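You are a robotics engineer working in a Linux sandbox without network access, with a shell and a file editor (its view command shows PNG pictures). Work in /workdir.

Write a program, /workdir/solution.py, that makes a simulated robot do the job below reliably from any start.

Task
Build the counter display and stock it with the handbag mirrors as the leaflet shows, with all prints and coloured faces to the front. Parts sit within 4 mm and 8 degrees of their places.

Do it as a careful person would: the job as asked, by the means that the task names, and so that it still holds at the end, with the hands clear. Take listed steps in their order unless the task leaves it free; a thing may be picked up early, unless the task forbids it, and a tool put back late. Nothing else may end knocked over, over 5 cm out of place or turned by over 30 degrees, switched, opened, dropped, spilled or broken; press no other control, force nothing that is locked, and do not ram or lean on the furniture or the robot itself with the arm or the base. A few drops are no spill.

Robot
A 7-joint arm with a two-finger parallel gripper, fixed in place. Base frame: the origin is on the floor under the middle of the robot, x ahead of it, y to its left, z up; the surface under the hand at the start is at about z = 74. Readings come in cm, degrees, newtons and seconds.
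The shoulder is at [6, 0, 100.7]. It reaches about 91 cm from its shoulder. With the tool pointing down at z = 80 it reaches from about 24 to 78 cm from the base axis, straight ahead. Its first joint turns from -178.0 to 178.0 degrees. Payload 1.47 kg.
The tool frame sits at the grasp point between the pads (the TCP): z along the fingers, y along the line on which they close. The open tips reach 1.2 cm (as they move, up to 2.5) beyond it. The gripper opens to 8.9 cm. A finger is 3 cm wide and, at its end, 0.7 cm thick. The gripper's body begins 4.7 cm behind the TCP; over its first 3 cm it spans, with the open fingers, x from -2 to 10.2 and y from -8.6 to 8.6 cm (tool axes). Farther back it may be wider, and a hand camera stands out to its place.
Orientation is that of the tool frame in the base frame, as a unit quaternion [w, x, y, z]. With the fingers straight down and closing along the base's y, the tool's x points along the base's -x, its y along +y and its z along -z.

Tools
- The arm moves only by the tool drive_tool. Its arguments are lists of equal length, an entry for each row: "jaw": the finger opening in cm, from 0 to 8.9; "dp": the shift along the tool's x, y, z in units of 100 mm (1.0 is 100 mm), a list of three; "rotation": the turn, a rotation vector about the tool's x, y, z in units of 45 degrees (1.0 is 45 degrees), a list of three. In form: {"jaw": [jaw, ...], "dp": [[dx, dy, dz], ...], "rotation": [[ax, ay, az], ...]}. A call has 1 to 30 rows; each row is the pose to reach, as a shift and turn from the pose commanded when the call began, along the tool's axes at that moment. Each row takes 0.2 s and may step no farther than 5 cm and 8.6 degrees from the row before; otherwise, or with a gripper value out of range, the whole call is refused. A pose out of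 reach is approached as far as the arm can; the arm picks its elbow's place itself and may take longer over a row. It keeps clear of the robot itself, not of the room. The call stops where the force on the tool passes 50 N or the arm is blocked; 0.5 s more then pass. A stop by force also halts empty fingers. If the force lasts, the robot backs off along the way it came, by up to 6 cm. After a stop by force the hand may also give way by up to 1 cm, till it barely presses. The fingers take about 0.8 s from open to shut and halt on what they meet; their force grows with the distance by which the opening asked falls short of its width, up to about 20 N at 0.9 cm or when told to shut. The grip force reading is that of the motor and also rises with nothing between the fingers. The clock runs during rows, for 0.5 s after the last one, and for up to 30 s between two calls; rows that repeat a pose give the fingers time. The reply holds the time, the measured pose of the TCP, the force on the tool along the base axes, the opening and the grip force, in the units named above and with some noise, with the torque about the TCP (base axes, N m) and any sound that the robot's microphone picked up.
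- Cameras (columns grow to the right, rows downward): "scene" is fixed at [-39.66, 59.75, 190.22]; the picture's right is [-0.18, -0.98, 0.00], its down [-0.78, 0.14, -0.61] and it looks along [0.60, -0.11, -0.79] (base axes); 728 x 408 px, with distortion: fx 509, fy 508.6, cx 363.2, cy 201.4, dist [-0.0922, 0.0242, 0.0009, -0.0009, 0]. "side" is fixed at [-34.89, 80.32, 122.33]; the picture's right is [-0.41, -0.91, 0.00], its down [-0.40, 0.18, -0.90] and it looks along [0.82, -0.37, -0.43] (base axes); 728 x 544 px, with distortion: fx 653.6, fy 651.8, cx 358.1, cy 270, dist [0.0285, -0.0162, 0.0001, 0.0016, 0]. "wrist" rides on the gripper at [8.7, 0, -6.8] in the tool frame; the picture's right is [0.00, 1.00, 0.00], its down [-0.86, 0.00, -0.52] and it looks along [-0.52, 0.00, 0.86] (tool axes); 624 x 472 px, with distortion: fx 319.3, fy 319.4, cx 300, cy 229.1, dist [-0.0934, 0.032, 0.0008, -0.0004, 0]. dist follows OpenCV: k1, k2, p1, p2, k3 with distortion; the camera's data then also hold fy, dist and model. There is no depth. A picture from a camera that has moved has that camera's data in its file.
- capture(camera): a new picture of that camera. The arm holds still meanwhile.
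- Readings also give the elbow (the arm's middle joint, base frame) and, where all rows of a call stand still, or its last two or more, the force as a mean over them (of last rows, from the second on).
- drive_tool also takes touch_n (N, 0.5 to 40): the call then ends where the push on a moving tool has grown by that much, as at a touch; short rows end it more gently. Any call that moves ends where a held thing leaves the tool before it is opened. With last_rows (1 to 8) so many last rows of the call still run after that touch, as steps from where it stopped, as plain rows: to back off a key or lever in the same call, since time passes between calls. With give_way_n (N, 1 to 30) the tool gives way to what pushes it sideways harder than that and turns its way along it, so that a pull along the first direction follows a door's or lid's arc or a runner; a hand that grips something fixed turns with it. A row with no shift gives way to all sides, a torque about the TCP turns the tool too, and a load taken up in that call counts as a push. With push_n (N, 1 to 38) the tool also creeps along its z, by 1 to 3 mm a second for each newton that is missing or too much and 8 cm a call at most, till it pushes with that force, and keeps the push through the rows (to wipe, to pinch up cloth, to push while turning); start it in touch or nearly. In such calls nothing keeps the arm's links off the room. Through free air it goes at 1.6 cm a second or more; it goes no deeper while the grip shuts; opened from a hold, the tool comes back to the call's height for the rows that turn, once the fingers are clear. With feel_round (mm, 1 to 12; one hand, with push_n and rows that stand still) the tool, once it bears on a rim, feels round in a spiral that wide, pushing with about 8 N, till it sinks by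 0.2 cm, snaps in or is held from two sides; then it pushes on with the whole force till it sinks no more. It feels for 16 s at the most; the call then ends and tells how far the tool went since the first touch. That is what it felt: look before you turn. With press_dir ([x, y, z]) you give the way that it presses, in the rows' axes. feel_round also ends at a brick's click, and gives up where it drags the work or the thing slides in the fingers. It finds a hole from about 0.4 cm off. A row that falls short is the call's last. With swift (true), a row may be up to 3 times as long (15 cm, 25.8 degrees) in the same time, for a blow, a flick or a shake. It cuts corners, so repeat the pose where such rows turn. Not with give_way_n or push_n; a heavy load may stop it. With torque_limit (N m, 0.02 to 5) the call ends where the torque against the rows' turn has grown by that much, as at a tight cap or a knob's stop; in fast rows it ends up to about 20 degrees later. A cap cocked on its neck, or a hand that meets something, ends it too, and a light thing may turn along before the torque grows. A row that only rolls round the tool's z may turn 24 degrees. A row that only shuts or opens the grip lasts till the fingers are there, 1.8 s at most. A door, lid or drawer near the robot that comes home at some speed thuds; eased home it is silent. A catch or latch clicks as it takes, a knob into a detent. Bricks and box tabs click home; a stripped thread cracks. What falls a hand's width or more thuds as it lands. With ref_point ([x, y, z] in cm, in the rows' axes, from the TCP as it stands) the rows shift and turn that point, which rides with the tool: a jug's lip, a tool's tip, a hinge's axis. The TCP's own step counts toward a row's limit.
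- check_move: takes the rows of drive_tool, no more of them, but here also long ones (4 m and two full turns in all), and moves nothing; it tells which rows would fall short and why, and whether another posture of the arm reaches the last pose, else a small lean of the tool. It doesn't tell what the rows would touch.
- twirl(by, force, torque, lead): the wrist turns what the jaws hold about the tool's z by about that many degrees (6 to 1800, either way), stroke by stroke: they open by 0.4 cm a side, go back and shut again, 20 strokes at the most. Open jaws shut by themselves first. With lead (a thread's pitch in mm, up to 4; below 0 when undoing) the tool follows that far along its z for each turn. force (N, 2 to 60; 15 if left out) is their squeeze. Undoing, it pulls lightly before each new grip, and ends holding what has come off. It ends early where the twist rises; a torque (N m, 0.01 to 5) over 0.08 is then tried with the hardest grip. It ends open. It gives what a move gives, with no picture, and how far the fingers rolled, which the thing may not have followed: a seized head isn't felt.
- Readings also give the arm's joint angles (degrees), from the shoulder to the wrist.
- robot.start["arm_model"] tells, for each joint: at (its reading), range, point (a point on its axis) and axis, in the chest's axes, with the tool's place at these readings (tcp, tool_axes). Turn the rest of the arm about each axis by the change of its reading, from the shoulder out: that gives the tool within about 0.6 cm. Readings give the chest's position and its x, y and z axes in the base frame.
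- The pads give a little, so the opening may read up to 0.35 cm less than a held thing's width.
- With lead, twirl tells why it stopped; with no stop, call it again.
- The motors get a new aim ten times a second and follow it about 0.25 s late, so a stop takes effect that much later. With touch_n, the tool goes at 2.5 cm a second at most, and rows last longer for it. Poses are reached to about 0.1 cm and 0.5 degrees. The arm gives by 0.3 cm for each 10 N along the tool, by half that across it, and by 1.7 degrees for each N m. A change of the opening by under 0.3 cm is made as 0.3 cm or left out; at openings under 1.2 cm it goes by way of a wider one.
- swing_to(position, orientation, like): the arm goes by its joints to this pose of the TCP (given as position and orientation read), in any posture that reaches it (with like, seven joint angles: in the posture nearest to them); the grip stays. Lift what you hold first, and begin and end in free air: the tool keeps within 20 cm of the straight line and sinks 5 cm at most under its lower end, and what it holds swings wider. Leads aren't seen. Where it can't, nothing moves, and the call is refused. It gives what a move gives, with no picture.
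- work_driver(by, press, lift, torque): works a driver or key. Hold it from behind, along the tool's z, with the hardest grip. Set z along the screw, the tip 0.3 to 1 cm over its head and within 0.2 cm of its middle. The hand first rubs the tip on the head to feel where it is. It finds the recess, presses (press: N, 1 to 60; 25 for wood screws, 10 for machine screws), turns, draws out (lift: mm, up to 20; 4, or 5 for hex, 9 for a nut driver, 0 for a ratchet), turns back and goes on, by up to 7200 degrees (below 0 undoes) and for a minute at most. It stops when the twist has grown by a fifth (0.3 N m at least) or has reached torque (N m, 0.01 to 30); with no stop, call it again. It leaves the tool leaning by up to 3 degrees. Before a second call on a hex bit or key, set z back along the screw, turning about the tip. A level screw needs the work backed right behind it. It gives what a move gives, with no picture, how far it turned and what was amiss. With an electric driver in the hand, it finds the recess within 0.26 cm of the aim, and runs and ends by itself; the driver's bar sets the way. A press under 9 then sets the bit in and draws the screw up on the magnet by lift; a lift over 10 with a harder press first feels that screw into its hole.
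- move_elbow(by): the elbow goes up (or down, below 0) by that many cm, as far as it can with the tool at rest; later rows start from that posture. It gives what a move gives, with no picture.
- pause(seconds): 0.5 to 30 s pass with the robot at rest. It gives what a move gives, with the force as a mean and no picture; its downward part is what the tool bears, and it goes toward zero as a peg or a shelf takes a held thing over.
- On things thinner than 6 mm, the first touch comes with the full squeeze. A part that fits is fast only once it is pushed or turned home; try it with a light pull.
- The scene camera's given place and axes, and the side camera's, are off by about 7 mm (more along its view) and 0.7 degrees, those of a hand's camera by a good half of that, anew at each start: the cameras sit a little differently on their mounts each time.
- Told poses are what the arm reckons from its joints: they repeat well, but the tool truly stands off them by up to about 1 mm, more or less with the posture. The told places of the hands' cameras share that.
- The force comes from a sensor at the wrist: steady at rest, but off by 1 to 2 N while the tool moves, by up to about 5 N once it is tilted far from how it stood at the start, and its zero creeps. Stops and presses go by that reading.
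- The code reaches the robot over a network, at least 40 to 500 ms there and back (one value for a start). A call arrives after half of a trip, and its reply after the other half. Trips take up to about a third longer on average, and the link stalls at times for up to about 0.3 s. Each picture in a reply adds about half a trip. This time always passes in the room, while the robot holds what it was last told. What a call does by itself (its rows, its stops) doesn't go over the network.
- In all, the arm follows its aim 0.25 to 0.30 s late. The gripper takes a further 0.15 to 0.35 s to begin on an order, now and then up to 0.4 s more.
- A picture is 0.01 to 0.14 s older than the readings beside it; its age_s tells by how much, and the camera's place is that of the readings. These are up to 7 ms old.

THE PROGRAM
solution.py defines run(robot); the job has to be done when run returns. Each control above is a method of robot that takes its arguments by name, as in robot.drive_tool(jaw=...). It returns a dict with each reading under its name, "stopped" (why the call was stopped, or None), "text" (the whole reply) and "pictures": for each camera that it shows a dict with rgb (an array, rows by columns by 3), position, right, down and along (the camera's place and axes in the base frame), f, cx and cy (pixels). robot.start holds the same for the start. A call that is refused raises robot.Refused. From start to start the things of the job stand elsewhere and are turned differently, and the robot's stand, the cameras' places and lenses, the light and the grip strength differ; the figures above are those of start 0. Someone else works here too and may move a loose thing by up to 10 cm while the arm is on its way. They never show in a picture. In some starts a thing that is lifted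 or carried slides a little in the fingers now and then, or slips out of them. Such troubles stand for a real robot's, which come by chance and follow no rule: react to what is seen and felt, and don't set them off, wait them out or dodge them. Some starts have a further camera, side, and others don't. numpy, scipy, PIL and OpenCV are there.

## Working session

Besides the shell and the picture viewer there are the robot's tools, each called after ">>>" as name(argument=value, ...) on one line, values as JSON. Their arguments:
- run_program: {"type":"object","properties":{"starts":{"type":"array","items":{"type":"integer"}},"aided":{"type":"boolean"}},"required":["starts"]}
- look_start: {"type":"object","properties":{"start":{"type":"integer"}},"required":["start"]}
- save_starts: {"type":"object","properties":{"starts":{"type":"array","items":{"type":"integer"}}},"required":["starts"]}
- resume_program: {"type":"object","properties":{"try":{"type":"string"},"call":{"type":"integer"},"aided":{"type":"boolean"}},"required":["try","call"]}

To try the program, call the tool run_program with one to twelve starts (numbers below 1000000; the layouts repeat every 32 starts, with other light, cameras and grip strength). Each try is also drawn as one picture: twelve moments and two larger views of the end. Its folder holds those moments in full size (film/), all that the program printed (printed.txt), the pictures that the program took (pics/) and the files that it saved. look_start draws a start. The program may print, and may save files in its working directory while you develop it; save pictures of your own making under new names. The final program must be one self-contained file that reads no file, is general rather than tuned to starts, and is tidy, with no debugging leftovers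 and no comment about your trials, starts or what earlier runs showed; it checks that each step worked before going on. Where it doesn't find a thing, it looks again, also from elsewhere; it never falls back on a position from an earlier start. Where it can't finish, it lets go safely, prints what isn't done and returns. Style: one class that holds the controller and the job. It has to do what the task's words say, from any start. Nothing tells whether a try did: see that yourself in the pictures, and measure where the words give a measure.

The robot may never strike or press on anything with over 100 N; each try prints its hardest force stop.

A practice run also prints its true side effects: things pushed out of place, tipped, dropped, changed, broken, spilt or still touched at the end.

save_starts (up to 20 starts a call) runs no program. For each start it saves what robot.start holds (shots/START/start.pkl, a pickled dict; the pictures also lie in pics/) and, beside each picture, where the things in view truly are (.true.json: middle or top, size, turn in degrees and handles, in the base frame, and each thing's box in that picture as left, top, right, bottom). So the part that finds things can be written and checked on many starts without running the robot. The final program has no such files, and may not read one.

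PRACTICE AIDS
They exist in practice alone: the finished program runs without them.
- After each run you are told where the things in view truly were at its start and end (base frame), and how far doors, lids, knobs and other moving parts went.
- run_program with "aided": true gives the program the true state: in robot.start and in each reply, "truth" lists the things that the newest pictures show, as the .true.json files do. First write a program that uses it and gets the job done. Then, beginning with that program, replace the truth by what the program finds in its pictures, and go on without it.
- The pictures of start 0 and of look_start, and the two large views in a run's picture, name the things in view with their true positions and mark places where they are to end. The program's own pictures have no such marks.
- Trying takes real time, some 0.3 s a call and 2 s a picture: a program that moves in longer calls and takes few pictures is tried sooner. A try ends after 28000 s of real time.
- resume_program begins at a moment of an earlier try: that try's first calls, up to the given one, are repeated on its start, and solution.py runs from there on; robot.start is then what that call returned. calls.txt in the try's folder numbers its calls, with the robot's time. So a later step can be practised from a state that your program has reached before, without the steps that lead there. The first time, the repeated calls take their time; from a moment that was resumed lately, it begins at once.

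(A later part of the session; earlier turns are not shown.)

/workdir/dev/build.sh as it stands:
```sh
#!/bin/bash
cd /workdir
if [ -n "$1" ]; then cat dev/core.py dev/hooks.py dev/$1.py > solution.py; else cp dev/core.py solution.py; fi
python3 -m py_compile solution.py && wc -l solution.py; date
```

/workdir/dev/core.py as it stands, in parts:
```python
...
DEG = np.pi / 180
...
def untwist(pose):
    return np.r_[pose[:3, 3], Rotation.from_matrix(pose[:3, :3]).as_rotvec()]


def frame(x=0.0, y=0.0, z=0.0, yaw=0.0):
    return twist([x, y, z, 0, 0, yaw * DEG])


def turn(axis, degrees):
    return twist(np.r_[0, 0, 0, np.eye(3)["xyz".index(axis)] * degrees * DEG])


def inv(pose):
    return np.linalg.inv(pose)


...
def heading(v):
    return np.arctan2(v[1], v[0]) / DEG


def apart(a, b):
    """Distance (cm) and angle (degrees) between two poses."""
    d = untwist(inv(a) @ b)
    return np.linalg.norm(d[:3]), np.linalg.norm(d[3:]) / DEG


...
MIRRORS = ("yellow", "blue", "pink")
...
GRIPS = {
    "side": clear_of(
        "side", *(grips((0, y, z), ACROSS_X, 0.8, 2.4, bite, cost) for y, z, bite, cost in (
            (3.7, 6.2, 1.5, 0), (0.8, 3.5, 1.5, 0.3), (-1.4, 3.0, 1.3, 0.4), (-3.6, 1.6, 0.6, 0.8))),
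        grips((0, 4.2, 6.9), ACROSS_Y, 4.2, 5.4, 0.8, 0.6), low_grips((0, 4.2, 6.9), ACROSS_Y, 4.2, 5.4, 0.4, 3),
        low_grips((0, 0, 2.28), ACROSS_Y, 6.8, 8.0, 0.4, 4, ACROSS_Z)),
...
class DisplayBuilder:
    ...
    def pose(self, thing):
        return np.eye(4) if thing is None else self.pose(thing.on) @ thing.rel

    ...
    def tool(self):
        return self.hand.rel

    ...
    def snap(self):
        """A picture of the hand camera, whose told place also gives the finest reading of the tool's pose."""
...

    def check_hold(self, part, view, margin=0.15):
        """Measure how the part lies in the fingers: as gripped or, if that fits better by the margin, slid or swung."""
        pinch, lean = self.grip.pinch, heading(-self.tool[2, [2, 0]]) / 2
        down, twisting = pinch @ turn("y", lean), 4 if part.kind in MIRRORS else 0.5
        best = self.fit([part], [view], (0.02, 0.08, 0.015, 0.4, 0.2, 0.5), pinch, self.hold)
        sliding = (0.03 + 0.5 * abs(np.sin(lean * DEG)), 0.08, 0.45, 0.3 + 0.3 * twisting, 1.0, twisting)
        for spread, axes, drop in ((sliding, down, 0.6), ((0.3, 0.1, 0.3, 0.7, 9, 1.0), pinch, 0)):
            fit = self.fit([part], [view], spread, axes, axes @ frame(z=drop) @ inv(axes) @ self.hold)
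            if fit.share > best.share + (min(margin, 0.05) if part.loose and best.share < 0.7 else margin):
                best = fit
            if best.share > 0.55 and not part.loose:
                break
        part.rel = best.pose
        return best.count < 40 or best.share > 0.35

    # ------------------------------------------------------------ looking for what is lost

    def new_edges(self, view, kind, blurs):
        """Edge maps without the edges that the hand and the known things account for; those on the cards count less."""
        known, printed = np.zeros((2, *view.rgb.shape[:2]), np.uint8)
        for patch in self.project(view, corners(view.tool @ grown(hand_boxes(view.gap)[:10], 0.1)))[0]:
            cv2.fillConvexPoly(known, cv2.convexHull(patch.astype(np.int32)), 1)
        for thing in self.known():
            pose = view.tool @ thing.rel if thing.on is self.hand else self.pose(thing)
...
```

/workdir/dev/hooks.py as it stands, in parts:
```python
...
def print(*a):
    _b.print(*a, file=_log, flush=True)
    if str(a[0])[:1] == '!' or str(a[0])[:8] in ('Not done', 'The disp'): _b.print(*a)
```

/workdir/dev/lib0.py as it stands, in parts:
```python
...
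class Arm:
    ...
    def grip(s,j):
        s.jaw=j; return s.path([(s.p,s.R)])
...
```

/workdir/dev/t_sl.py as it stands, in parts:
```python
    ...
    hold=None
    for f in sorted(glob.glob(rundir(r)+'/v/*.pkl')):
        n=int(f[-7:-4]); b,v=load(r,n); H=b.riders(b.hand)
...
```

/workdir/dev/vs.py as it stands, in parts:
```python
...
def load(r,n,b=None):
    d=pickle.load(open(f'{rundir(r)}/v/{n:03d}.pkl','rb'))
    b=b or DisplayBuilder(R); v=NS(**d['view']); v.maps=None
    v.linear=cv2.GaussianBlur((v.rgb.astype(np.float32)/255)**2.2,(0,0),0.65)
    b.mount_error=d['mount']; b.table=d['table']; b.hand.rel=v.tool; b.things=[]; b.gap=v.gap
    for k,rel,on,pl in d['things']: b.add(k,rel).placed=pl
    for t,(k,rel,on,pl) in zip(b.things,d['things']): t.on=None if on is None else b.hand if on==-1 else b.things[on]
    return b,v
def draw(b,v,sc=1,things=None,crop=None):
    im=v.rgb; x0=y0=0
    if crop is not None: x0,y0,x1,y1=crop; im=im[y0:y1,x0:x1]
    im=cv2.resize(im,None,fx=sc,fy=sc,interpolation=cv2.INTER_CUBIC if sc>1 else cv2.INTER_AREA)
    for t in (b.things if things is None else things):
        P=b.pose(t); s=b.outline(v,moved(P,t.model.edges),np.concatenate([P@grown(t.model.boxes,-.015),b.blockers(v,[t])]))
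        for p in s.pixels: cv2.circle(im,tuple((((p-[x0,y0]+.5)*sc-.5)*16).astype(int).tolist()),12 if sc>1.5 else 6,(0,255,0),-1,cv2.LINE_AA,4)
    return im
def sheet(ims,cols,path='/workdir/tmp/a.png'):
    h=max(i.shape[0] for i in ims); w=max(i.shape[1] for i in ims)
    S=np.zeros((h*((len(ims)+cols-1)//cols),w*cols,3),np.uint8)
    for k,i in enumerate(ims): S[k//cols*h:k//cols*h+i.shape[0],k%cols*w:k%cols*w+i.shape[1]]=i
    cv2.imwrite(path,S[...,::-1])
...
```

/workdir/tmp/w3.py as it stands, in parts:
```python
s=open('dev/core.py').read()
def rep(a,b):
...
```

View /workdir/tmp/a.png

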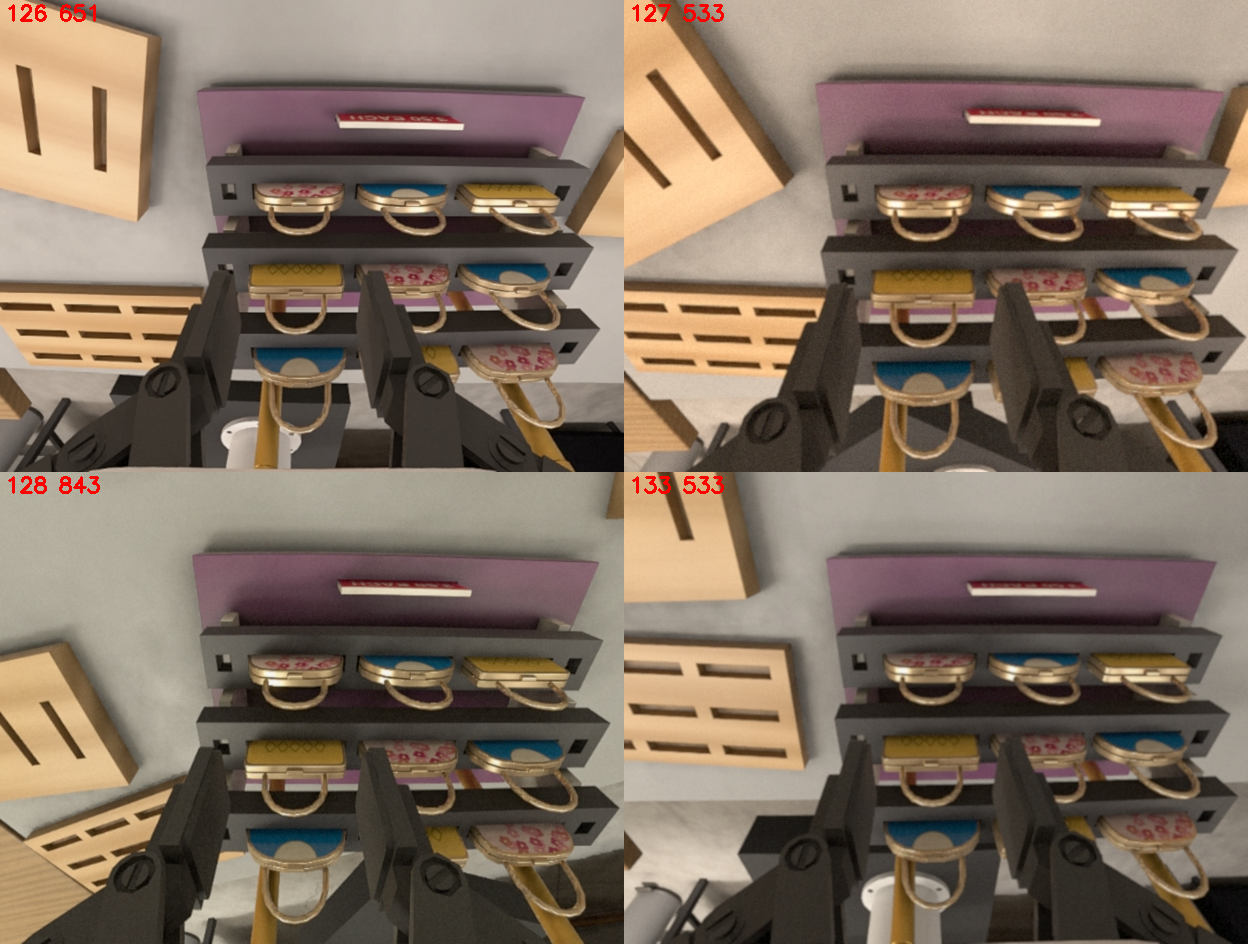

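```bash
cd /workdir && cat > dev/pp.py <<'EOF'
import sys,glob,cv2,numpy as np
d=glob.glob(f'/workdir/runs/{sys.argv[1]}')[0]; ims=[]; sc=float(sys.argv[4]); crop=eval(sys.argv[5]) if len(sys.argv)>5 else (0,0,624,472)
for k in eval(sys.argv[2]):
    im=cv2.imread(f'{d}/pics/{k:03d}_wrist.png')[crop[1]:crop[3],crop[0]:crop[2]]; im=(255*(im/255.)**.75).astype('u1')
    im=cv2.resize(im,None,fx=sc,fy=sc,interpolation=cv2.INTER_AREA if sc<1 else cv2.INTER_CUBIC); cv2.putText(im,str(k),(5,20),0,.7,(0,0,255),2); ims.append(im)
c=int(sys.argv[3])
while len(ims)%c: ims.append(0*ims[0])
cv2.imwrite('/workdir/tmp/a.png',np.vstack([np.hstack(ims[i:i+c]) for i in range(0,len(ims),c)]))
EOF
python3 dev/pp.py 027_start128 "[295,298,304,310,313,318,327,330,333,339,344,472]" 4 0.6
```

```text
(no output)
```

View /workdir/tmp/a.png

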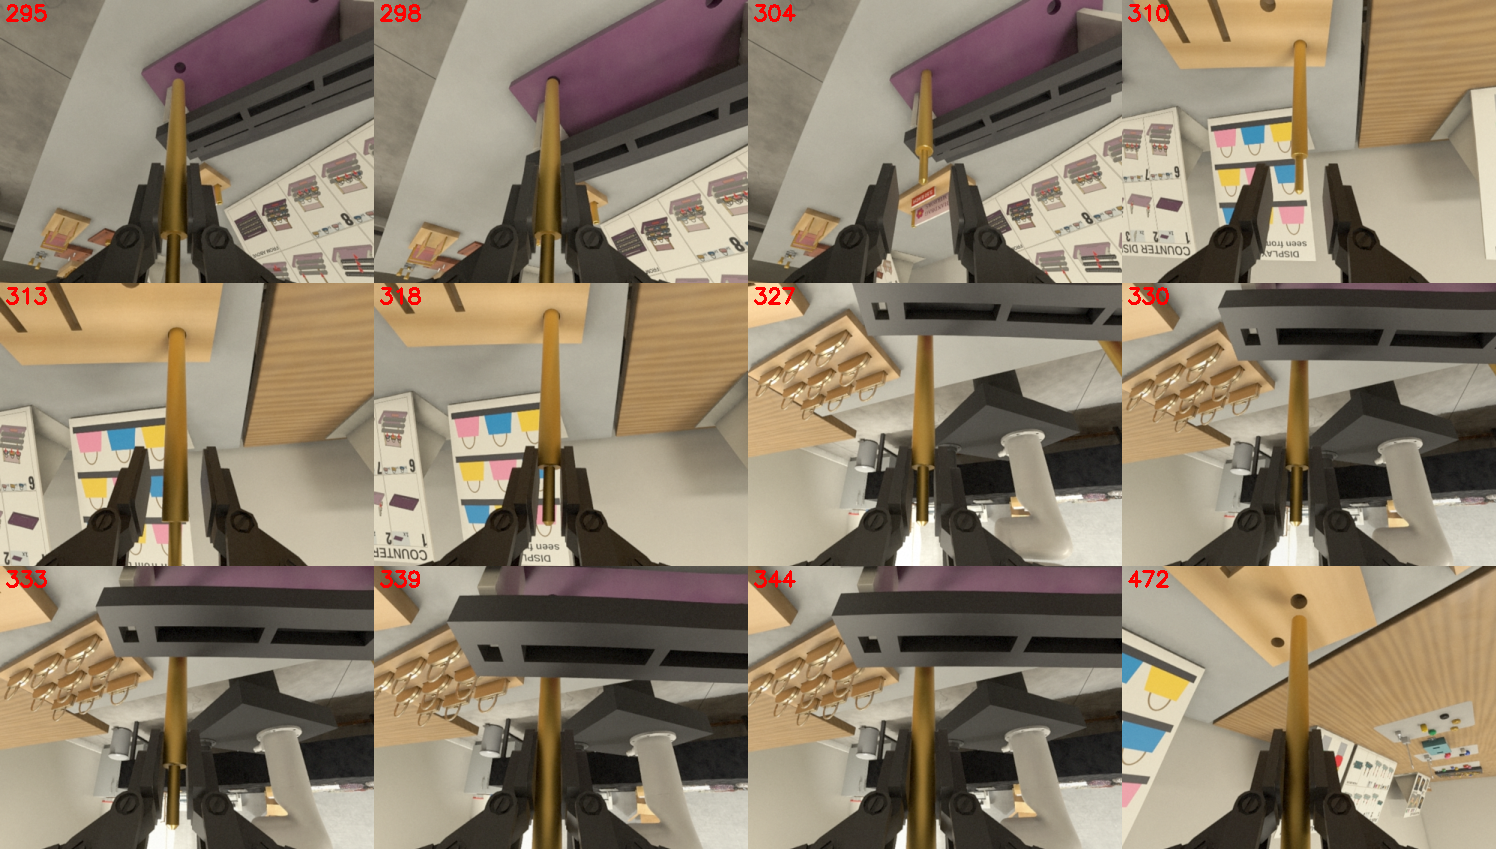

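```bash
cd /workdir && cp solution.py dev/core_027.py && dev/build.sh exp8 && cat runs/027_start128/calls.txt | sed -n 262,304p | tr '\n' ';'; for k in 318 327 330 333 339 344 348; do python3 -c "
import json; j=json.load(open('runs/027_start128/pics/${k}_wrist.json')); print($k, j['position'], j['along'])"; done
```

```text
1893 solution.py
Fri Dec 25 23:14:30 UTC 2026
262 465.7 s drive_tool;263 467.7 s drive_tool;264 467.8 s capture;265 469.0 s drive_tool;266 470.7 s drive_tool;267 472.3 s swing_to;268 473.8 s swing_to;269 475.3 s drive_tool;270 475.4 s capture;271 476.7 s drive_tool;272 479.7 s drive_tool;273 479.8 s capture;274 481.1 s drive_tool;275 482.4 s drive_tool;276 484.2 s drive_tool;277 484.3 s capture;278 486.9 s drive_tool;279 489.3 s swing_to;280 491.2 s swing_to;281 492.8 s swing_to;282 494.5 s swing_to;283 496.3 s drive_tool;284 496.4 s capture;285 497.8 s drive_tool;286 499.2 s drive_tool;287 499.4 s capture;288 500.8 s drive_tool;289 502.6 s drive_tool;290 502.8 s capture;291 504.5 s drive_tool;292 505.5 s drive_tool;293 511.6 s drive_tool;294 513.7 s drive_tool;295 513.8 s capture;296 515.5 s drive_tool;297 516.6 s drive_tool;298 522.6 s drive_tool;299 524.6 s drive_tool;300 524.7 s capture;301 526.1 s drive_tool;302 532.3 s drive_tool;303 534.4 s drive_tool;304 534.5 s capture;318 [16.27, 69.36, 94.38] [0.7279, 0.4844, -0.4852]
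327 [43.75, 47.49, 98.02] [-0.8047, -0.3435, -0.4841]
330 [43.87, 47.56, 95.72] [-0.806, -0.3361, -0.4873]
333 [44.07, 47.67, 94.9] [-0.8031, -0.332, -0.4947]
339 [43.49, 47.43, 92.49] [-0.8081, -0.3445, -0.4779]
344 [43.84, 47.56, 93.64] [-0.8065, -0.3393, -0.4841]
348 [43.79, 47.51, 93.63] [-0.8065, -0.3393, -0.4841]
```

>>> run_program(starts=[128])

```text
start 128: the program ran to its end; ended at 830 s after 505 calls; force stops 0; side effects: none; picture: runs/028_start128/film.png
truly, at the start (base frame, cm): display base middle [44.2, 38.5, 75.0], turned 113.0 degrees; stepped side middle [27.4, 66.3, 80.4], turned -57.0 degrees; sign post middle [23.5, 70.3, 84.3], turned 123.0 degrees; stepped side middle [30.1, 62.1, 80.4], turned -57.0 degrees; sign post middle [25.8, 75.6, 84.3], turned 123.0 degrees; slotted step middle [57.4, 1.3, 74.9], turned 149.0 degrees; slotted step middle [59.6, 10.8, 74.9], turned -47.0 degrees; slotted step middle [65.3, 16.7, 74.9], turned -45.0 degrees; header sign middle [73.3, 25.8, 77.2], turned -51.0 degrees; price ticket middle [69.6, 22.9, 76.5], turned -51.0 degrees; handbag mirror middle [5.8, 56.4, 77.6], turned -42.0 degrees; handbag mirror middle [8.6, 59.5, 77.6], turned -42.0 degrees; handbag mirror middle [11.4, 62.7, 77.6], turned -42.0 degrees; handbag mirror middle [14.1, 54.5, 77.6], turned -42.0 degrees; handbag mirror middle [17.0, 57.6, 77.6], turned -42.0 degrees; handbag mirror middle [11.3, 51.4, 77.6], turned -42.0 degrees
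truly, at the end (base frame, cm): display base middle [44.2, 38.5, 75.0], turned 113.0 degrees; stepped side middle [39.9, 48.8, 80.1], turned 113.0 degrees; sign post middle [40.1, 27.6, 84.4], turned 83.0 degrees; stepped side middle [48.5, 28.2, 80.1], turned 113.0 degrees; sign post middle [33.5, 43.2, 84.4], turned -73.0 degrees; slotted step middle [44.2, 38.5, 82.0], turned 113.0 degrees; slotted step middle [48.1, 40.2, 79.0], turned 113.0 degrees; slotted step middle [40.3, 36.9, 85.0], turned 113.0 degrees; header sign middle [36.8, 35.5, 93.9], turned 113.0 degrees; price ticket middle [51.8, 41.7, 76.8], turned 113.0 degrees; handbag mirror middle [40.2, 37.0, 87.7], turned 113.0 degrees; handbag mirror middle [37.6, 43.2, 87.7], turned 113.0 degrees; handbag mirror middle [42.9, 30.8, 87.7], turned 113.0 degrees; handbag mirror middle [46.7, 32.3, 84.7], turned 113.0 degrees; handbag mirror middle [44.2, 38.5, 84.7], turned 113.0 degrees; handbag mirror middle [41.6, 44.7, 84.7], turned 112.0 degrees
The display is built and stocked.
! t 829.7 views 125
```

```bash
cd /workdir && awk '/== right post/,/== price/' runs/028_start128/log.txt | cut -c1-200; cat > dev/t_post.py <<'EOF'
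from vs import *
import json
np.set_printoptions(precision=2,suppress=True,linewidth=170)
class Rb:
    def __init__(s): s.k=0
    def capture(s,camera):
        j=json.load(open(f'/workdir/runs/027_start128/pics/{s.k:03d}_wrist.json')); j['rgb']=cv2.imread(f'/workdir/runs/027_start128/pics/{s.k:03d}_wrist.png')[...,::-1].copy()
        return {'pictures':{'wrist':j}}
def p6(T):
    d = untwist(T); return np.r_[d[:3], d[3:] / DEG]
b,v=load('28_128',int(sys.argv[1])); part=b.held; b.robot=Rb()
b.grip=min(GRIPS['post'],key=lambda g:sum(apart(inv(g.tool),part.rel))); b.hold=inv(b.grip.tool)
print(p6(b.grip.tool),p6(inv(b.hold)@part.rel))
f0=b.fit
def fit(*a,**k):
    r=f0(*a,**k); print('     ',round(r.share,2),r.count,p6(inv(b.grip.pinch)@r.pose@inv(b.hold)@b.grip.pinch)); return r
b.fit=fit; ims=[]
for k,m in ((318,.15),(327,.15),(330,.15),(333,.02),(339,.15),(344,.15),(348,.15),(353,.15)):
    b.robot.k=k; v=b.snap(); print(k); ok=b.check_hold(part,v,m); print('  ->',ok,p6(inv(b.grip.pinch)@part.rel@inv(b.hold)@b.grip.pinch),'foot',b.pose(part)[:3,3])
    ims.append(draw(b,v,1.5,[part],(200,40,400,472)))
sheet(ims,8)
EOF
```

```text
== right post t 299.9
 plan post -> right post cost 1.55 pinch [0.0, 0.0, 14.4] w 1.4 gcost 0.0 look [-0.   -0.87 -0.5 ] z [ 0.    0.5  -0.87] worldz [ 0.41  0.28 -0.87] -> [-0.46 -0.19 -0.86] open 3.2 0.1s
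   fit parts rack+1 v[49] share 0.89 n 190 d [0.01, 0.02, 0.01, -0.07, 0.01, 0.03] 0.1s
   fit post+0 v[49] share 0.88 n 139 d [0.0, 0.03, 0.0, 0.06, -0.01, -0.0] 0.0s
     glide 0.5 {'touch_n': 6} err [-0.05, -0.02, 0.01, -0.19, 0.03, -0.0] F [-0.4  1.   0.6]
   fit parts rack+1 v[50] share 0.91 n 165 d [-0.01, -0.04, 0.04, 0.02, -0.01, 0.05] 0.1s
   fit post+0 v[50] share 0.91 n 123 d [0.0, 0.01, 0.0, 0.12, -0.01, 0.0] 0.0s
     shut 1.4 27.8 [-0.47  1.35  0.84]
   fit post*+0 v[51] share 0.70 n 114 d [-0.0, -0.03, 0.0, 0.1, -0.08, -0.1] 0.1s
   fit post*+0 v[51] share 0.86 n 106 d [0.22, -0.05, 1.0, 0.02, 0.63, -0.01] 0.0s
   swing REFUSED it found no way there; nothing moved [81.0, 39.0, 1.0, 45.0, -24.0, 76.0, -129.0] [48.0, 42.0, 2.0, 39.0, 15.0, 126.0, 34.0] [24.0, 69.0, 112.0] [34.0, 43.0, 108.0]
   swing REFUSED it found no way there; nothing moved [81.0, 39.0, 1.0, 45.0, -24.0, 76.0, -129.0] [65.0, 40.0, 2.0, 42.0, -4.0, 101.0, -48.0] [24.0, 69.0, 112.0] [33.0, 56.0, 107.0]
   fit base+6 v[52] share 0.90 n 151 d [0.03, 0.11, -0.09, 0.22, -0.02, -0.05] 0.1s
   fit post*+0 v[52] share 0.77 n 103 d [-0.01, -0.04, 0.0, 0.01, -0.15, -0.01] 0.0s
   fit post*+0 v[52] share 0.90 n 102 d [0.21, -0.03, 1.0, 0.06, 0.45, -0.01] 0.0s
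     glide 0.5 {'touch_n': 8} err [0.04, -0.04, 0.03, 0.19, -0.07, 0.08] F [ 0.7 -2.  -2. ]
   fit base+6 v[53] share 0.85 n 167 d [0.03, -0.02, 0.06, -0.12, 0.05, 0.08] 0.1s
   fit post*+0 v[53] share 0.69 n 68 d [0.01, -0.04, 0.01, -0.07, -0.04, 0.06] 0.0s
   fit post*+0 v[53] share 0.89 n 72 d [0.25, -0.04, 0.99, -0.06, 0.5, 0.02] 0.0s
     glide 0.5 {'touch_n': 8} err [0.05, 0.01, 0.02, 0.05, -0.22, 0.08] F [ 0.5 -2.1 -2.2]
     glide 0.5 {'touch_n': 8} err [-0.05, 0.02, 0.06, 0.05, -0.22, 0.08] F [ 0.6 -2.2 -2.3]
   reply t 342.5 stopped in row 23: the force on the tool changed by as much as was ask []
     glide 0.1 {'touch_n': 5} err [-0.01, 0.01, 0.82, 0.05, -0.22, 0.08] F [ 0.6 -2.3 -0.8]
     seated [0.01, 0.0, 0.02, -0.22, 0.04, 0.08]
   fit base+7 v[54] share 0.81 n 469 d [0.01, 0.05, 0.04, 0.06, -0.03, -0.15] 0.1s
   fit post+0 v[54] share 0.88 n 108 d [-0.05, 0.04, -0.0, -0.08, 0.19, 0.0] 0.0s

== price ticket t 346.0
```

```bash
cd /workdir/dev && python3 t_post.py 52
```

```text
[  -0.     -0.45   15.18 -110.4   110.4    29.58] [ 0.05  0.   -1.64 -0.72 -0.02  0.  ]
318
      0.62 113 [ 0.   -0.03  0.    0.09  0.02 -0.08]
      0.71 121 [ 0.28 -0.04  0.6   0.05  0.74 -0.03]
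  -> True [ 0.   -0.03  0.    0.09  0.02 -0.08] foot [25.69 75.63 77.56]
327
      0.68 88 [-0.   -0.04  0.   -0.01 -0.06  0.01]
      0.59 94 [ 0.42 -0.04  0.81 -0.01 -0.5   0.  ]
  -> True [-0.   -0.04  0.   -0.01 -0.06  0.01] foot [33.27 43.11 81.22]
330
      0.68 76 [ 0.   -0.02  0.   -0.21 -0.02  0.19]
      0.72 82 [ 0.32 -0.02  0.51 -0.21 -1.14  0.14]
  -> True [ 0.   -0.02  0.   -0.21 -0.02  0.19] foot [33.45 43.22 78.88]
333
      0.75 72 [-0.01 -0.05 -0.   -0.69 -0.05  0.61]
      0.56 78 [ 0.26 -0.05  0.67 -0.75 -0.43  0.49]
  -> True [-0.01 -0.05 -0.   -0.69 -0.05  0.61] foot [33.79 43.35 77.97]
339
      0.39 62 [ 0.    0.01 -0.    0.26  0.01 -0.23]
      0.2 66 [ 0.38  0.02  1.01  0.45  0.37 -0.3 ]
      0.43 68 [ 0.26  0.02  0.46  0.38  2.27 -0.48]
  -> True [ 0.    0.01 -0.    0.26  0.01 -0.23] foot [32.84 43.19 75.77]
344
      0.46 66 [ 0.   -0.02 -0.    0.03  0.03 -0.02]
      0.28 70 [ 0.4   0.02  0.91  0.48  0.56 -0.32]
      0.29 68 [ 0.1   0.02  0.29  0.39  2.33 -0.49]
  -> True [ 0.   -0.02 -0.    0.03  0.03 -0.02] foot [33.4  43.17 76.84]
348
      0.46 66 [ 0.    0.02 -0.    0.43  0.02 -0.38]
      0.25 72 [ 0.46  0.    1.02  0.36  0.61 -0.24]
      0.3 68 [ 0.11  0.01  0.34  0.32  2.95 -0.42]
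  -> True [ 0.    0.02 -0.    0.43  0.02 -0.38] foot [33.31 43.19 76.83]
353
      0.43 68 [ 0.    0.03 -0.    0.46  0.02 -0.4 ]
      0.27 72 [ 0.43  0.02  1.16  0.55  0.57 -0.37]
      0.46 69 [ 0.06  0.03  0.31  0.43  2.84 -0.55]
  -> True [ 0.    0.03 -0.    0.46  0.02 -0.4 ] foot [33.34 43.25 76.85]
```

View /workdir/tmp/a.png

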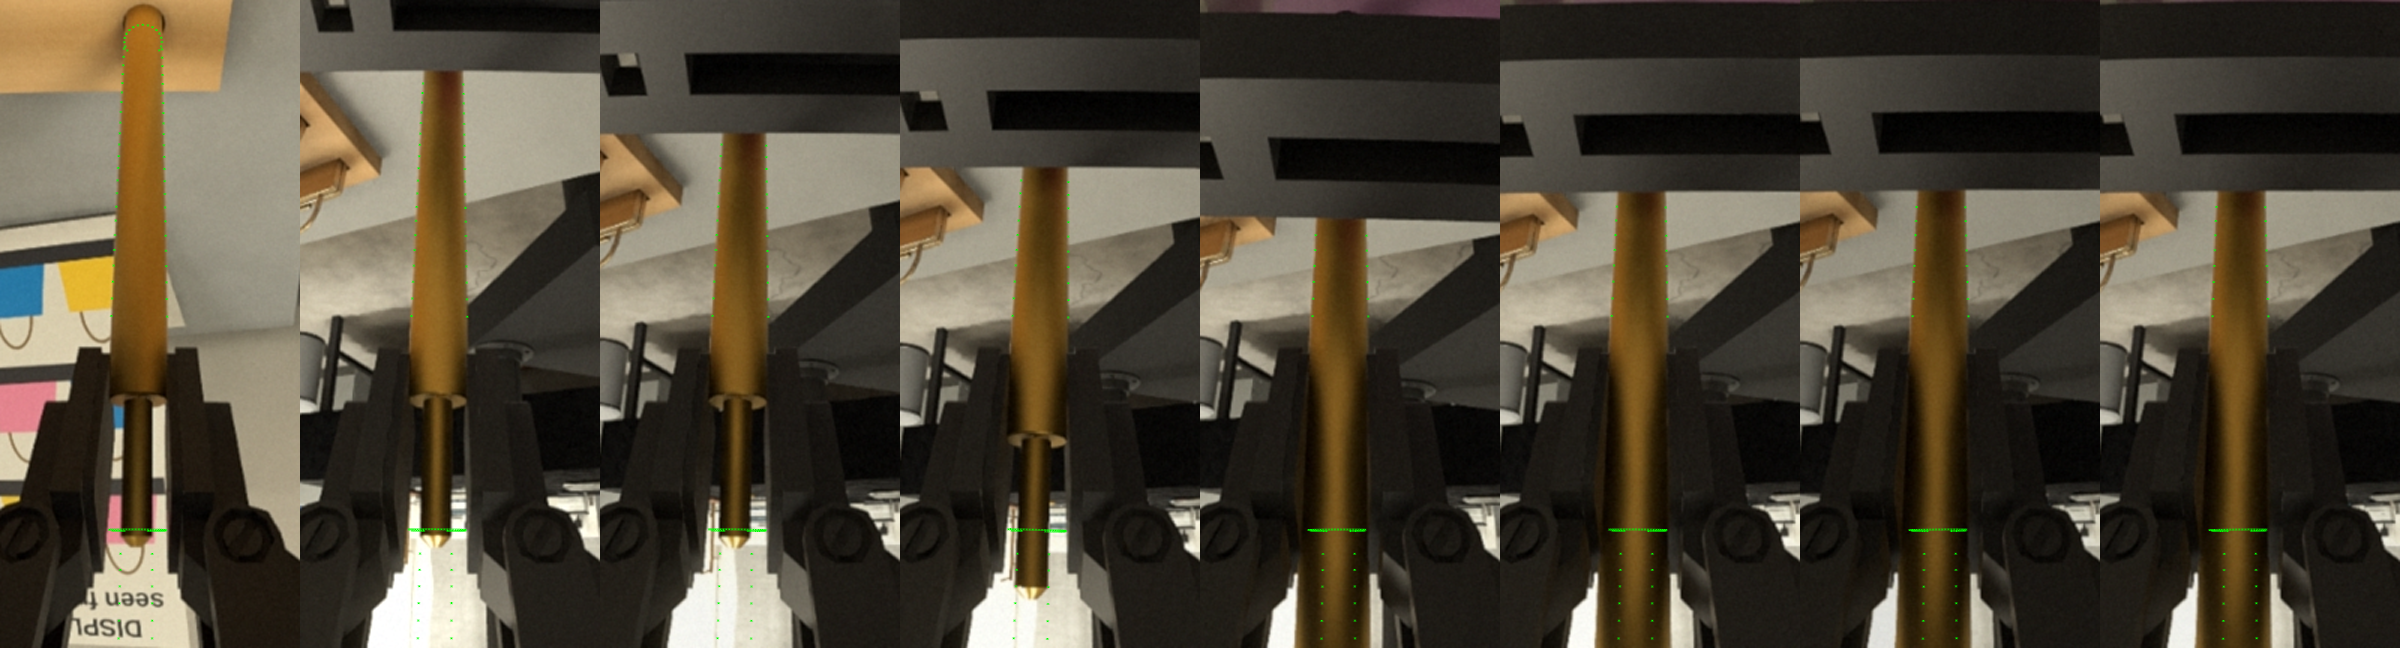

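```bash
cd /workdir && cat > tmp/w4.py <<'EOF'
s=open('dev/core.py').read()
a=s.index('    def check_hold(self'); b=s.index('    # ------------------------------------------------------------ looking for what is lost')
s=s[:a]+'''    def check_hold(self, part, view, margin=0.15):
        """Measure how the part lies in the fingers: as gripped or, if that fits better by the margin, slid or swung.

        A post can slide far, and only its ends show that.
        """
        pinch, is_post = self.grip.pinch, part.kind == "post"
        lean, twisting = heading(-self.tool[2, [2, 0]]) / (1 if is_post else 2), 4 if part.kind in MIRRORS else 0.5
        down = pinch @ turn("y", lean)
        sliding = (0.03 + 0.5 * abs(np.sin(lean * DEG)), 0.08, 0.45, 0.3 + 0.3 * twisting, 1.0, twisting)
        best = self.fit([part], [view], (0.02, 0.08, 0.015, 0.4, 0.2, 0.5), pinch, self.hold)
        if is_post or part.loose and best.share < 0.7 or apart(part.rel, self.hold)[0] > 0.4:
            margin = min(margin, 0.05)
        slid = max((self.fit([part], [view], sliding, down, down @ frame(z=drop) @ inv(down) @ self.hold)
                    for drop in ((-0.8, 0.6, 1.6, 2.6) if is_post else (0.6,))), key=lambda fit: fit.share)
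        best = slid if slid.share > best.share + margin else best
        if best.share < 0.55 or part.loose:
            swung = self.fit([part], [view], (0.3, 0.1, 0.3, 0.7, 9, 1.0), pinch, self.hold)
            best = swung if swung.share > best.share + margin else best
        part.rel = best.pose
        return best.count < 40 or best.share > 0.35

'''+s[b:]
open('dev/core.py','w').write(s)
EOF
python3 tmp/w4.py && cd dev && python3 t_post.py 52; cat > t_hold.py <<'EOF'
from vs import *
import os
np.set_printoptions(precision=2,suppress=True,linewidth=170)
def p6(T):
    d = untwist(T); return np.r_[d[:3], d[3:] / DEG]
kinds=sys.argv[2].split()
for d in sorted(sum([glob.glob(f'/workdir/runs/{r}_start*') for r in sys.argv[1].split()],[])):
    r=d.split('/')[-1].replace('start',''); last=None; N=0
    for f in sorted(glob.glob(d+'/v/*.pkl')):
        n=int(f[-7:-4]); T=pickle.load(open(f,'rb'))['things']
        h=[i for i,t in enumerate(T) if t[2]==-1 and t[0] in kinds]
        if not h: last=None; continue
        b,v=load(r,n); part=b.held
        if last is None:
            hold=part.rel; grip=min(GRIPS[part.kind],key=lambda g:sum(apart(inv(g.tool),hold))); last=hold; line=[]
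        b.grip,b.hold,part.rel=grip,hold,last
        b.check_hold(part,v); last=part.rel; N+=1
        e=p6(inv(hold)@last)
        if np.abs(e[:2]).max()>0.3 or abs(e[2])>0.2: print(r,n,part.kind,'tilt',round(np.arccos(-grip.tool[2,2])/DEG),e)
    print(r,N,'views')
EOF
python3 t_hold.py "023 024 026 028" post
```

```text
[  -0.     -0.45   15.18 -110.4   110.4    29.58] [ 0.05  0.   -1.64 -0.72 -0.02  0.  ]
318
      0.62 113 [ 0.   -0.03  0.    0.09  0.02 -0.08]
      0.78 89 [-0.53 -0.03 -0.95  0.11 -0.04 -0.06]
      0.69 121 [ 0.47 -0.02  0.89  0.15  1.08 -0.08]
      0.88 106 [ 1.32 -0.04  2.38  0.1   0.62 -0.05]
      0.86 106 [ 1.45 -0.03  2.28  0.15 -1.16 -0.09]
  -> True [ 1.32 -0.04  2.38  0.1   0.62 -0.05] foot [25.59 75.58 74.84]
327
      0.68 88 [-0.   -0.04  0.   -0.01 -0.06  0.01]
      0.76 88 [-0.14 -0.03 -0.1   0.04  0.09 -0.02]
      0.58 94 [ 0.5  -0.04  0.89 -0.   -0.49  0.  ]
      0.82 94 [ 1.3  -0.03  2.41  0.04  0.12 -0.02]
      0.82 94 [ 1.3  -0.03  2.41  0.04  0.15 -0.02]
  -> True [ 1.3  -0.03  2.41  0.04  0.15 -0.02] foot [33.24 43.13 78.48]
330
      0.68 76 [ 0.   -0.02  0.   -0.21 -0.02  0.19]
      0.77 76 [-0.15 -0.03 -0.23 -0.24 -0.24  0.14]
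      0.72 82 [ 0.36 -0.02  0.48 -0.21 -1.27  0.12]
      0.72 82 [ 1.34 -0.02  2.35 -0.34 -0.22  0.19]
      0.72 82 [ 1.33 -0.02  2.36 -0.33 -0.16  0.19]
  -> True [-0.15 -0.03 -0.23 -0.24 -0.24  0.14] foot [33.39 43.2  79.15]
333
      0.75 72 [-0.   -0.05 -0.   -0.69 -0.05  0.61]
      0.78 52 [-0.57 -0.03 -0.84 -0.42 -0.32  0.25]
      0.55 78 [ 0.29 -0.04  0.65 -0.77 -0.5   0.44]
      0.84 76 [ 0.91 -0.03  1.57 -0.78 -1.69  0.41]
      0.84 76 [ 0.9  -0.03  1.58 -0.77 -1.67  0.41]
  -> True [ 0.91 -0.03  1.57 -0.78 -1.69  0.41] foot [33.44 43.19 76.15]
339
      0.39 62 [ 0.    0.01 -0.    0.27  0.01 -0.24]
      0.24 62 [-0.07  0.01 -0.3   0.31  0.17 -0.18]
      0.25 66 [ 0.52  0.02  0.83  0.55  0.19 -0.31]
      0.24 66 [ 1.02  0.01  1.68  0.45  0.27 -0.26]
      0.25 64 [ 1.58 -0.02  2.42  0.07  0.15 -0.04]
      0.43 68 [ 0.26  0.02  0.46  0.38  2.33 -0.48]
  -> True [ 0.    0.01 -0.    0.27  0.01 -0.24] foot [32.84 43.19 75.77]
344
      0.46 66 [ 0.   -0.03 -0.    0.03  0.03 -0.02]
      0.28 66 [-0.14  0.03 -0.26  0.52  0.16 -0.29]
      0.29 72 [ 0.62  0.02  1.03  0.54  0.13 -0.31]
      0.3 70 [ 0.96  0.01  1.53  0.54  0.26 -0.3 ]
      0.34 70 [ 1.44 -0.    2.36  0.42  0.31 -0.24]
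      0.29 68 [ 0.1   0.02  0.29  0.39  2.37 -0.49]
  -> True [ 0.   -0.03 -0.    0.03  0.03 -0.02] foot [33.4  43.17 76.84]
348
      0.46 66 [ 0.    0.02 -0.    0.43  0.02 -0.38]
      0.29 66 [-0.03 -0.02 -0.29  0.1  -0.01 -0.06]
      0.27 72 [ 0.63  0.    0.9   0.39  0.26 -0.22]
      0.3 72 [ 0.93  0.01  1.53  0.49  0.23 -0.28]
      0.31 71 [ 1.45 -0.02  2.28  0.16  0.18 -0.09]
      0.3 68 [ 0.13  0.02  0.34  0.33  2.75 -0.42]
  -> True [ 0.    0.02 -0.    0.43  0.02 -0.38] foot [33.31 43.19 76.83]
353
      0.44 68 [ 0.    0.03 -0.    0.46  0.02 -0.41]
      0.27 65 [-0.02 -0.02 -0.29  0.06 -0.01 -0.04]
      0.29 72 [ 0.61  0.02  1.01  0.59  0.26 -0.34]
      0.27 72 [ 0.95 -0.02  1.38  0.06  0.   -0.03]
      0.31 71 [ 1.46 -0.02  2.29  0.13  0.18 -0.07]
      0.28 69 [ 0.07  0.02  0.38  0.41  3.54 -0.53]
  -> True [ 0.    0.03 -0.    0.46  0.02 -0.41] foot [33.34 43.25 76.85]
023_106 6 views
023_107 6 views
023_108 6 views
023_109 7 views
023_110 6 views
023_111 8 views
024_200 8 views
024_201 6 views
024_202 5 views
024_203 130 post tilt 110 [-0.03 -0.57 -0.   -1.17  0.19 -0.  ]
024_203 11 views
024_204 94 post tilt 10 [ 0.   -0.08  0.21 -0.1  -0.6  -0.01]
024_204 6 views
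024_205 85 post tilt 45 [-0.6   0.01  0.16  0.51  2.62  0.02]
024_205 86 post tilt 45 [-0.29 -0.46 -2.13 -0.53  1.01 -0.01]
024_205 87 post tilt 45 [-0.21 -0.42  1.12 -0.89  0.97 -0.02]
024_205 88 post tilt 45 [-0.2  -0.41 -2.09 -0.3   0.69 -0.01]
024_205 89 post tilt 45 [-0.19 -0.38 -2.14 -0.53  0.72 -0.01]
024_205 90 post tilt 45 [-0.16 -0.28  1.27 -1.11  0.8   0.04]
024_205 91 post tilt 45 [-0.13 -0.41 -2.13 -0.25  0.52 -0.  ]
024_205 93 post tilt 45 [ -0.18  -4.33   1.04 -19.5    0.85  -0.  ]
024_205 94 post tilt 45 [-0.07 -0.33  1.2  -0.49  0.42 -0.01]
024_205 95 post tilt 45 [-0.07 -0.3  -2.15 -0.16  0.28 -0.  ]
024_205 96 post tilt 45 [-0.08 -0.18  1.02 -0.78  0.36  0.02]
024_205 97 post tilt 45 [-0.04 -0.62  0.94 -0.46  0.36  0.01]
024_205 98 post tilt 45 [-0.08 -0.18  1.02 -0.59  0.4   0.02]
024_205 107 post tilt 45 [-0.01 -0.29  1.2  -0.41  0.18 -0.  ]
024_205 109 post tilt 45 [-0.01 -0.34  1.14 -0.42  0.19  0.  ]
024_205 112 post tilt 45 [-0.01 -0.23  1.24 -0.39  0.14 -0.  ]
024_205 115 post tilt 45 [-0.01 -0.36  1.09 -0.42  0.14  0.  ]
024_205 116 post tilt 45 [-0.02 -0.31  1.13 -0.16  0.2  -0.  ]
024_205 117 post tilt 45 [-0.05 -0.25  0.9  -0.79  0.27  0.01]
024_205 118 post tilt 45 [-0.02 -0.25  1.18 -0.17  0.15 -0.  ]
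024_205 119 post tilt 45 [-0.07 -0.11  1.08 -0.54  0.31  0.02]
024_205 120 post tilt 45 [-0.03 -0.22  1.22 -0.15  0.25  0.  ]
024_205 121 post tilt 45 [-0.02 -0.22  0.96 -0.92  0.11  0.  ]
024_205 123 post tilt 45 [-0.02 -0.31  1.15 -0.27  0.2  -0.  ]
024_205 124 post tilt 45 [-0.05 -0.36  1.14 -0.97  0.27  0.01]
024_205 125 post tilt 45 [-0.02 -0.28  1.17 -0.31  0.17 -0.  ]
024_205 126 post tilt 45 [-0.03 -0.12 -1.95  0.26  0.12  0.  ]
024_205 127 post tilt 45 [-0.02 -0.33  1.13 -0.25  0.2  -0.  ]
024_205 128 post tilt 45 [-0.02 -0.34  1.13 -0.25  0.19 -0.  ]
024_205 129 post tilt 45 [-0.02 -0.31  1.15 -0.29  0.14 -0.  ]
024_205 130 post tilt 45 [-0.02 -0.1   1.04 -0.57  0.12  0.01]
024_205 58 views
026_112 6 views
026_113 57 post tilt 10 [-0.01 -0.12  0.22 -0.09  0.1   0.01]
026_113 58 post tilt 10 [-0.   -0.13  0.24 -0.07  0.06  0.  ]
026_113 12 views
026_114 52 post tilt 10 [-0.02  0.16  0.26  0.13  0.34  0.01]
026_114 53 post tilt 10 [-0.02  0.14  0.3  -0.04  0.34 -0.  ]
026_114 6 views
026_115 6 views
026_116 6 views
026_117 45 post tilt 0 [-0.1   0.13 -2.94  0.44  0.14  0.01]
026_117 46 post tilt 0 [-0.12  0.14 -2.94  0.49  0.2   0.02]
026_117 47 post tilt 0 [-0.19  0.19 -2.91  0.53  0.47  0.01]
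026_117 48 post tilt 0 [-0.53  0.63 -2.91  2.06  1.63  0.06]
026_117 49 post tilt 0 [-0.09  0.64 -0.68  1.32  0.25  0.  ]
026_117 8 views
026_118 6 views
026_119 6 views
026_120 6 views
026_121 6 views
026_122 45 post tilt 10 [ 0.04  0.06  0.21  0.14 -0.04 -0.  ]
026_122 46 post tilt 10 [ 0.03  0.13  0.37 -0.11 -0.03 -0.01]
026_122 47 post tilt 10 [ 0.03  0.1   0.38 -0.21 -0.03 -0.  ]
026_122 6 views
026_123 6 views
028_128 51 post tilt 30 [ 0.06  0.02 -1.59 -0.45 -0.09 -0.  ]
028_128 52 post tilt 30 [ 0.05  0.06 -1.59 -0.29 -0.06 -0.  ]
028_128 53 post tilt 30 [ 0.01 -0.12 -1.58 -0.56  0.1   0.  ]
028_128 6 views
```

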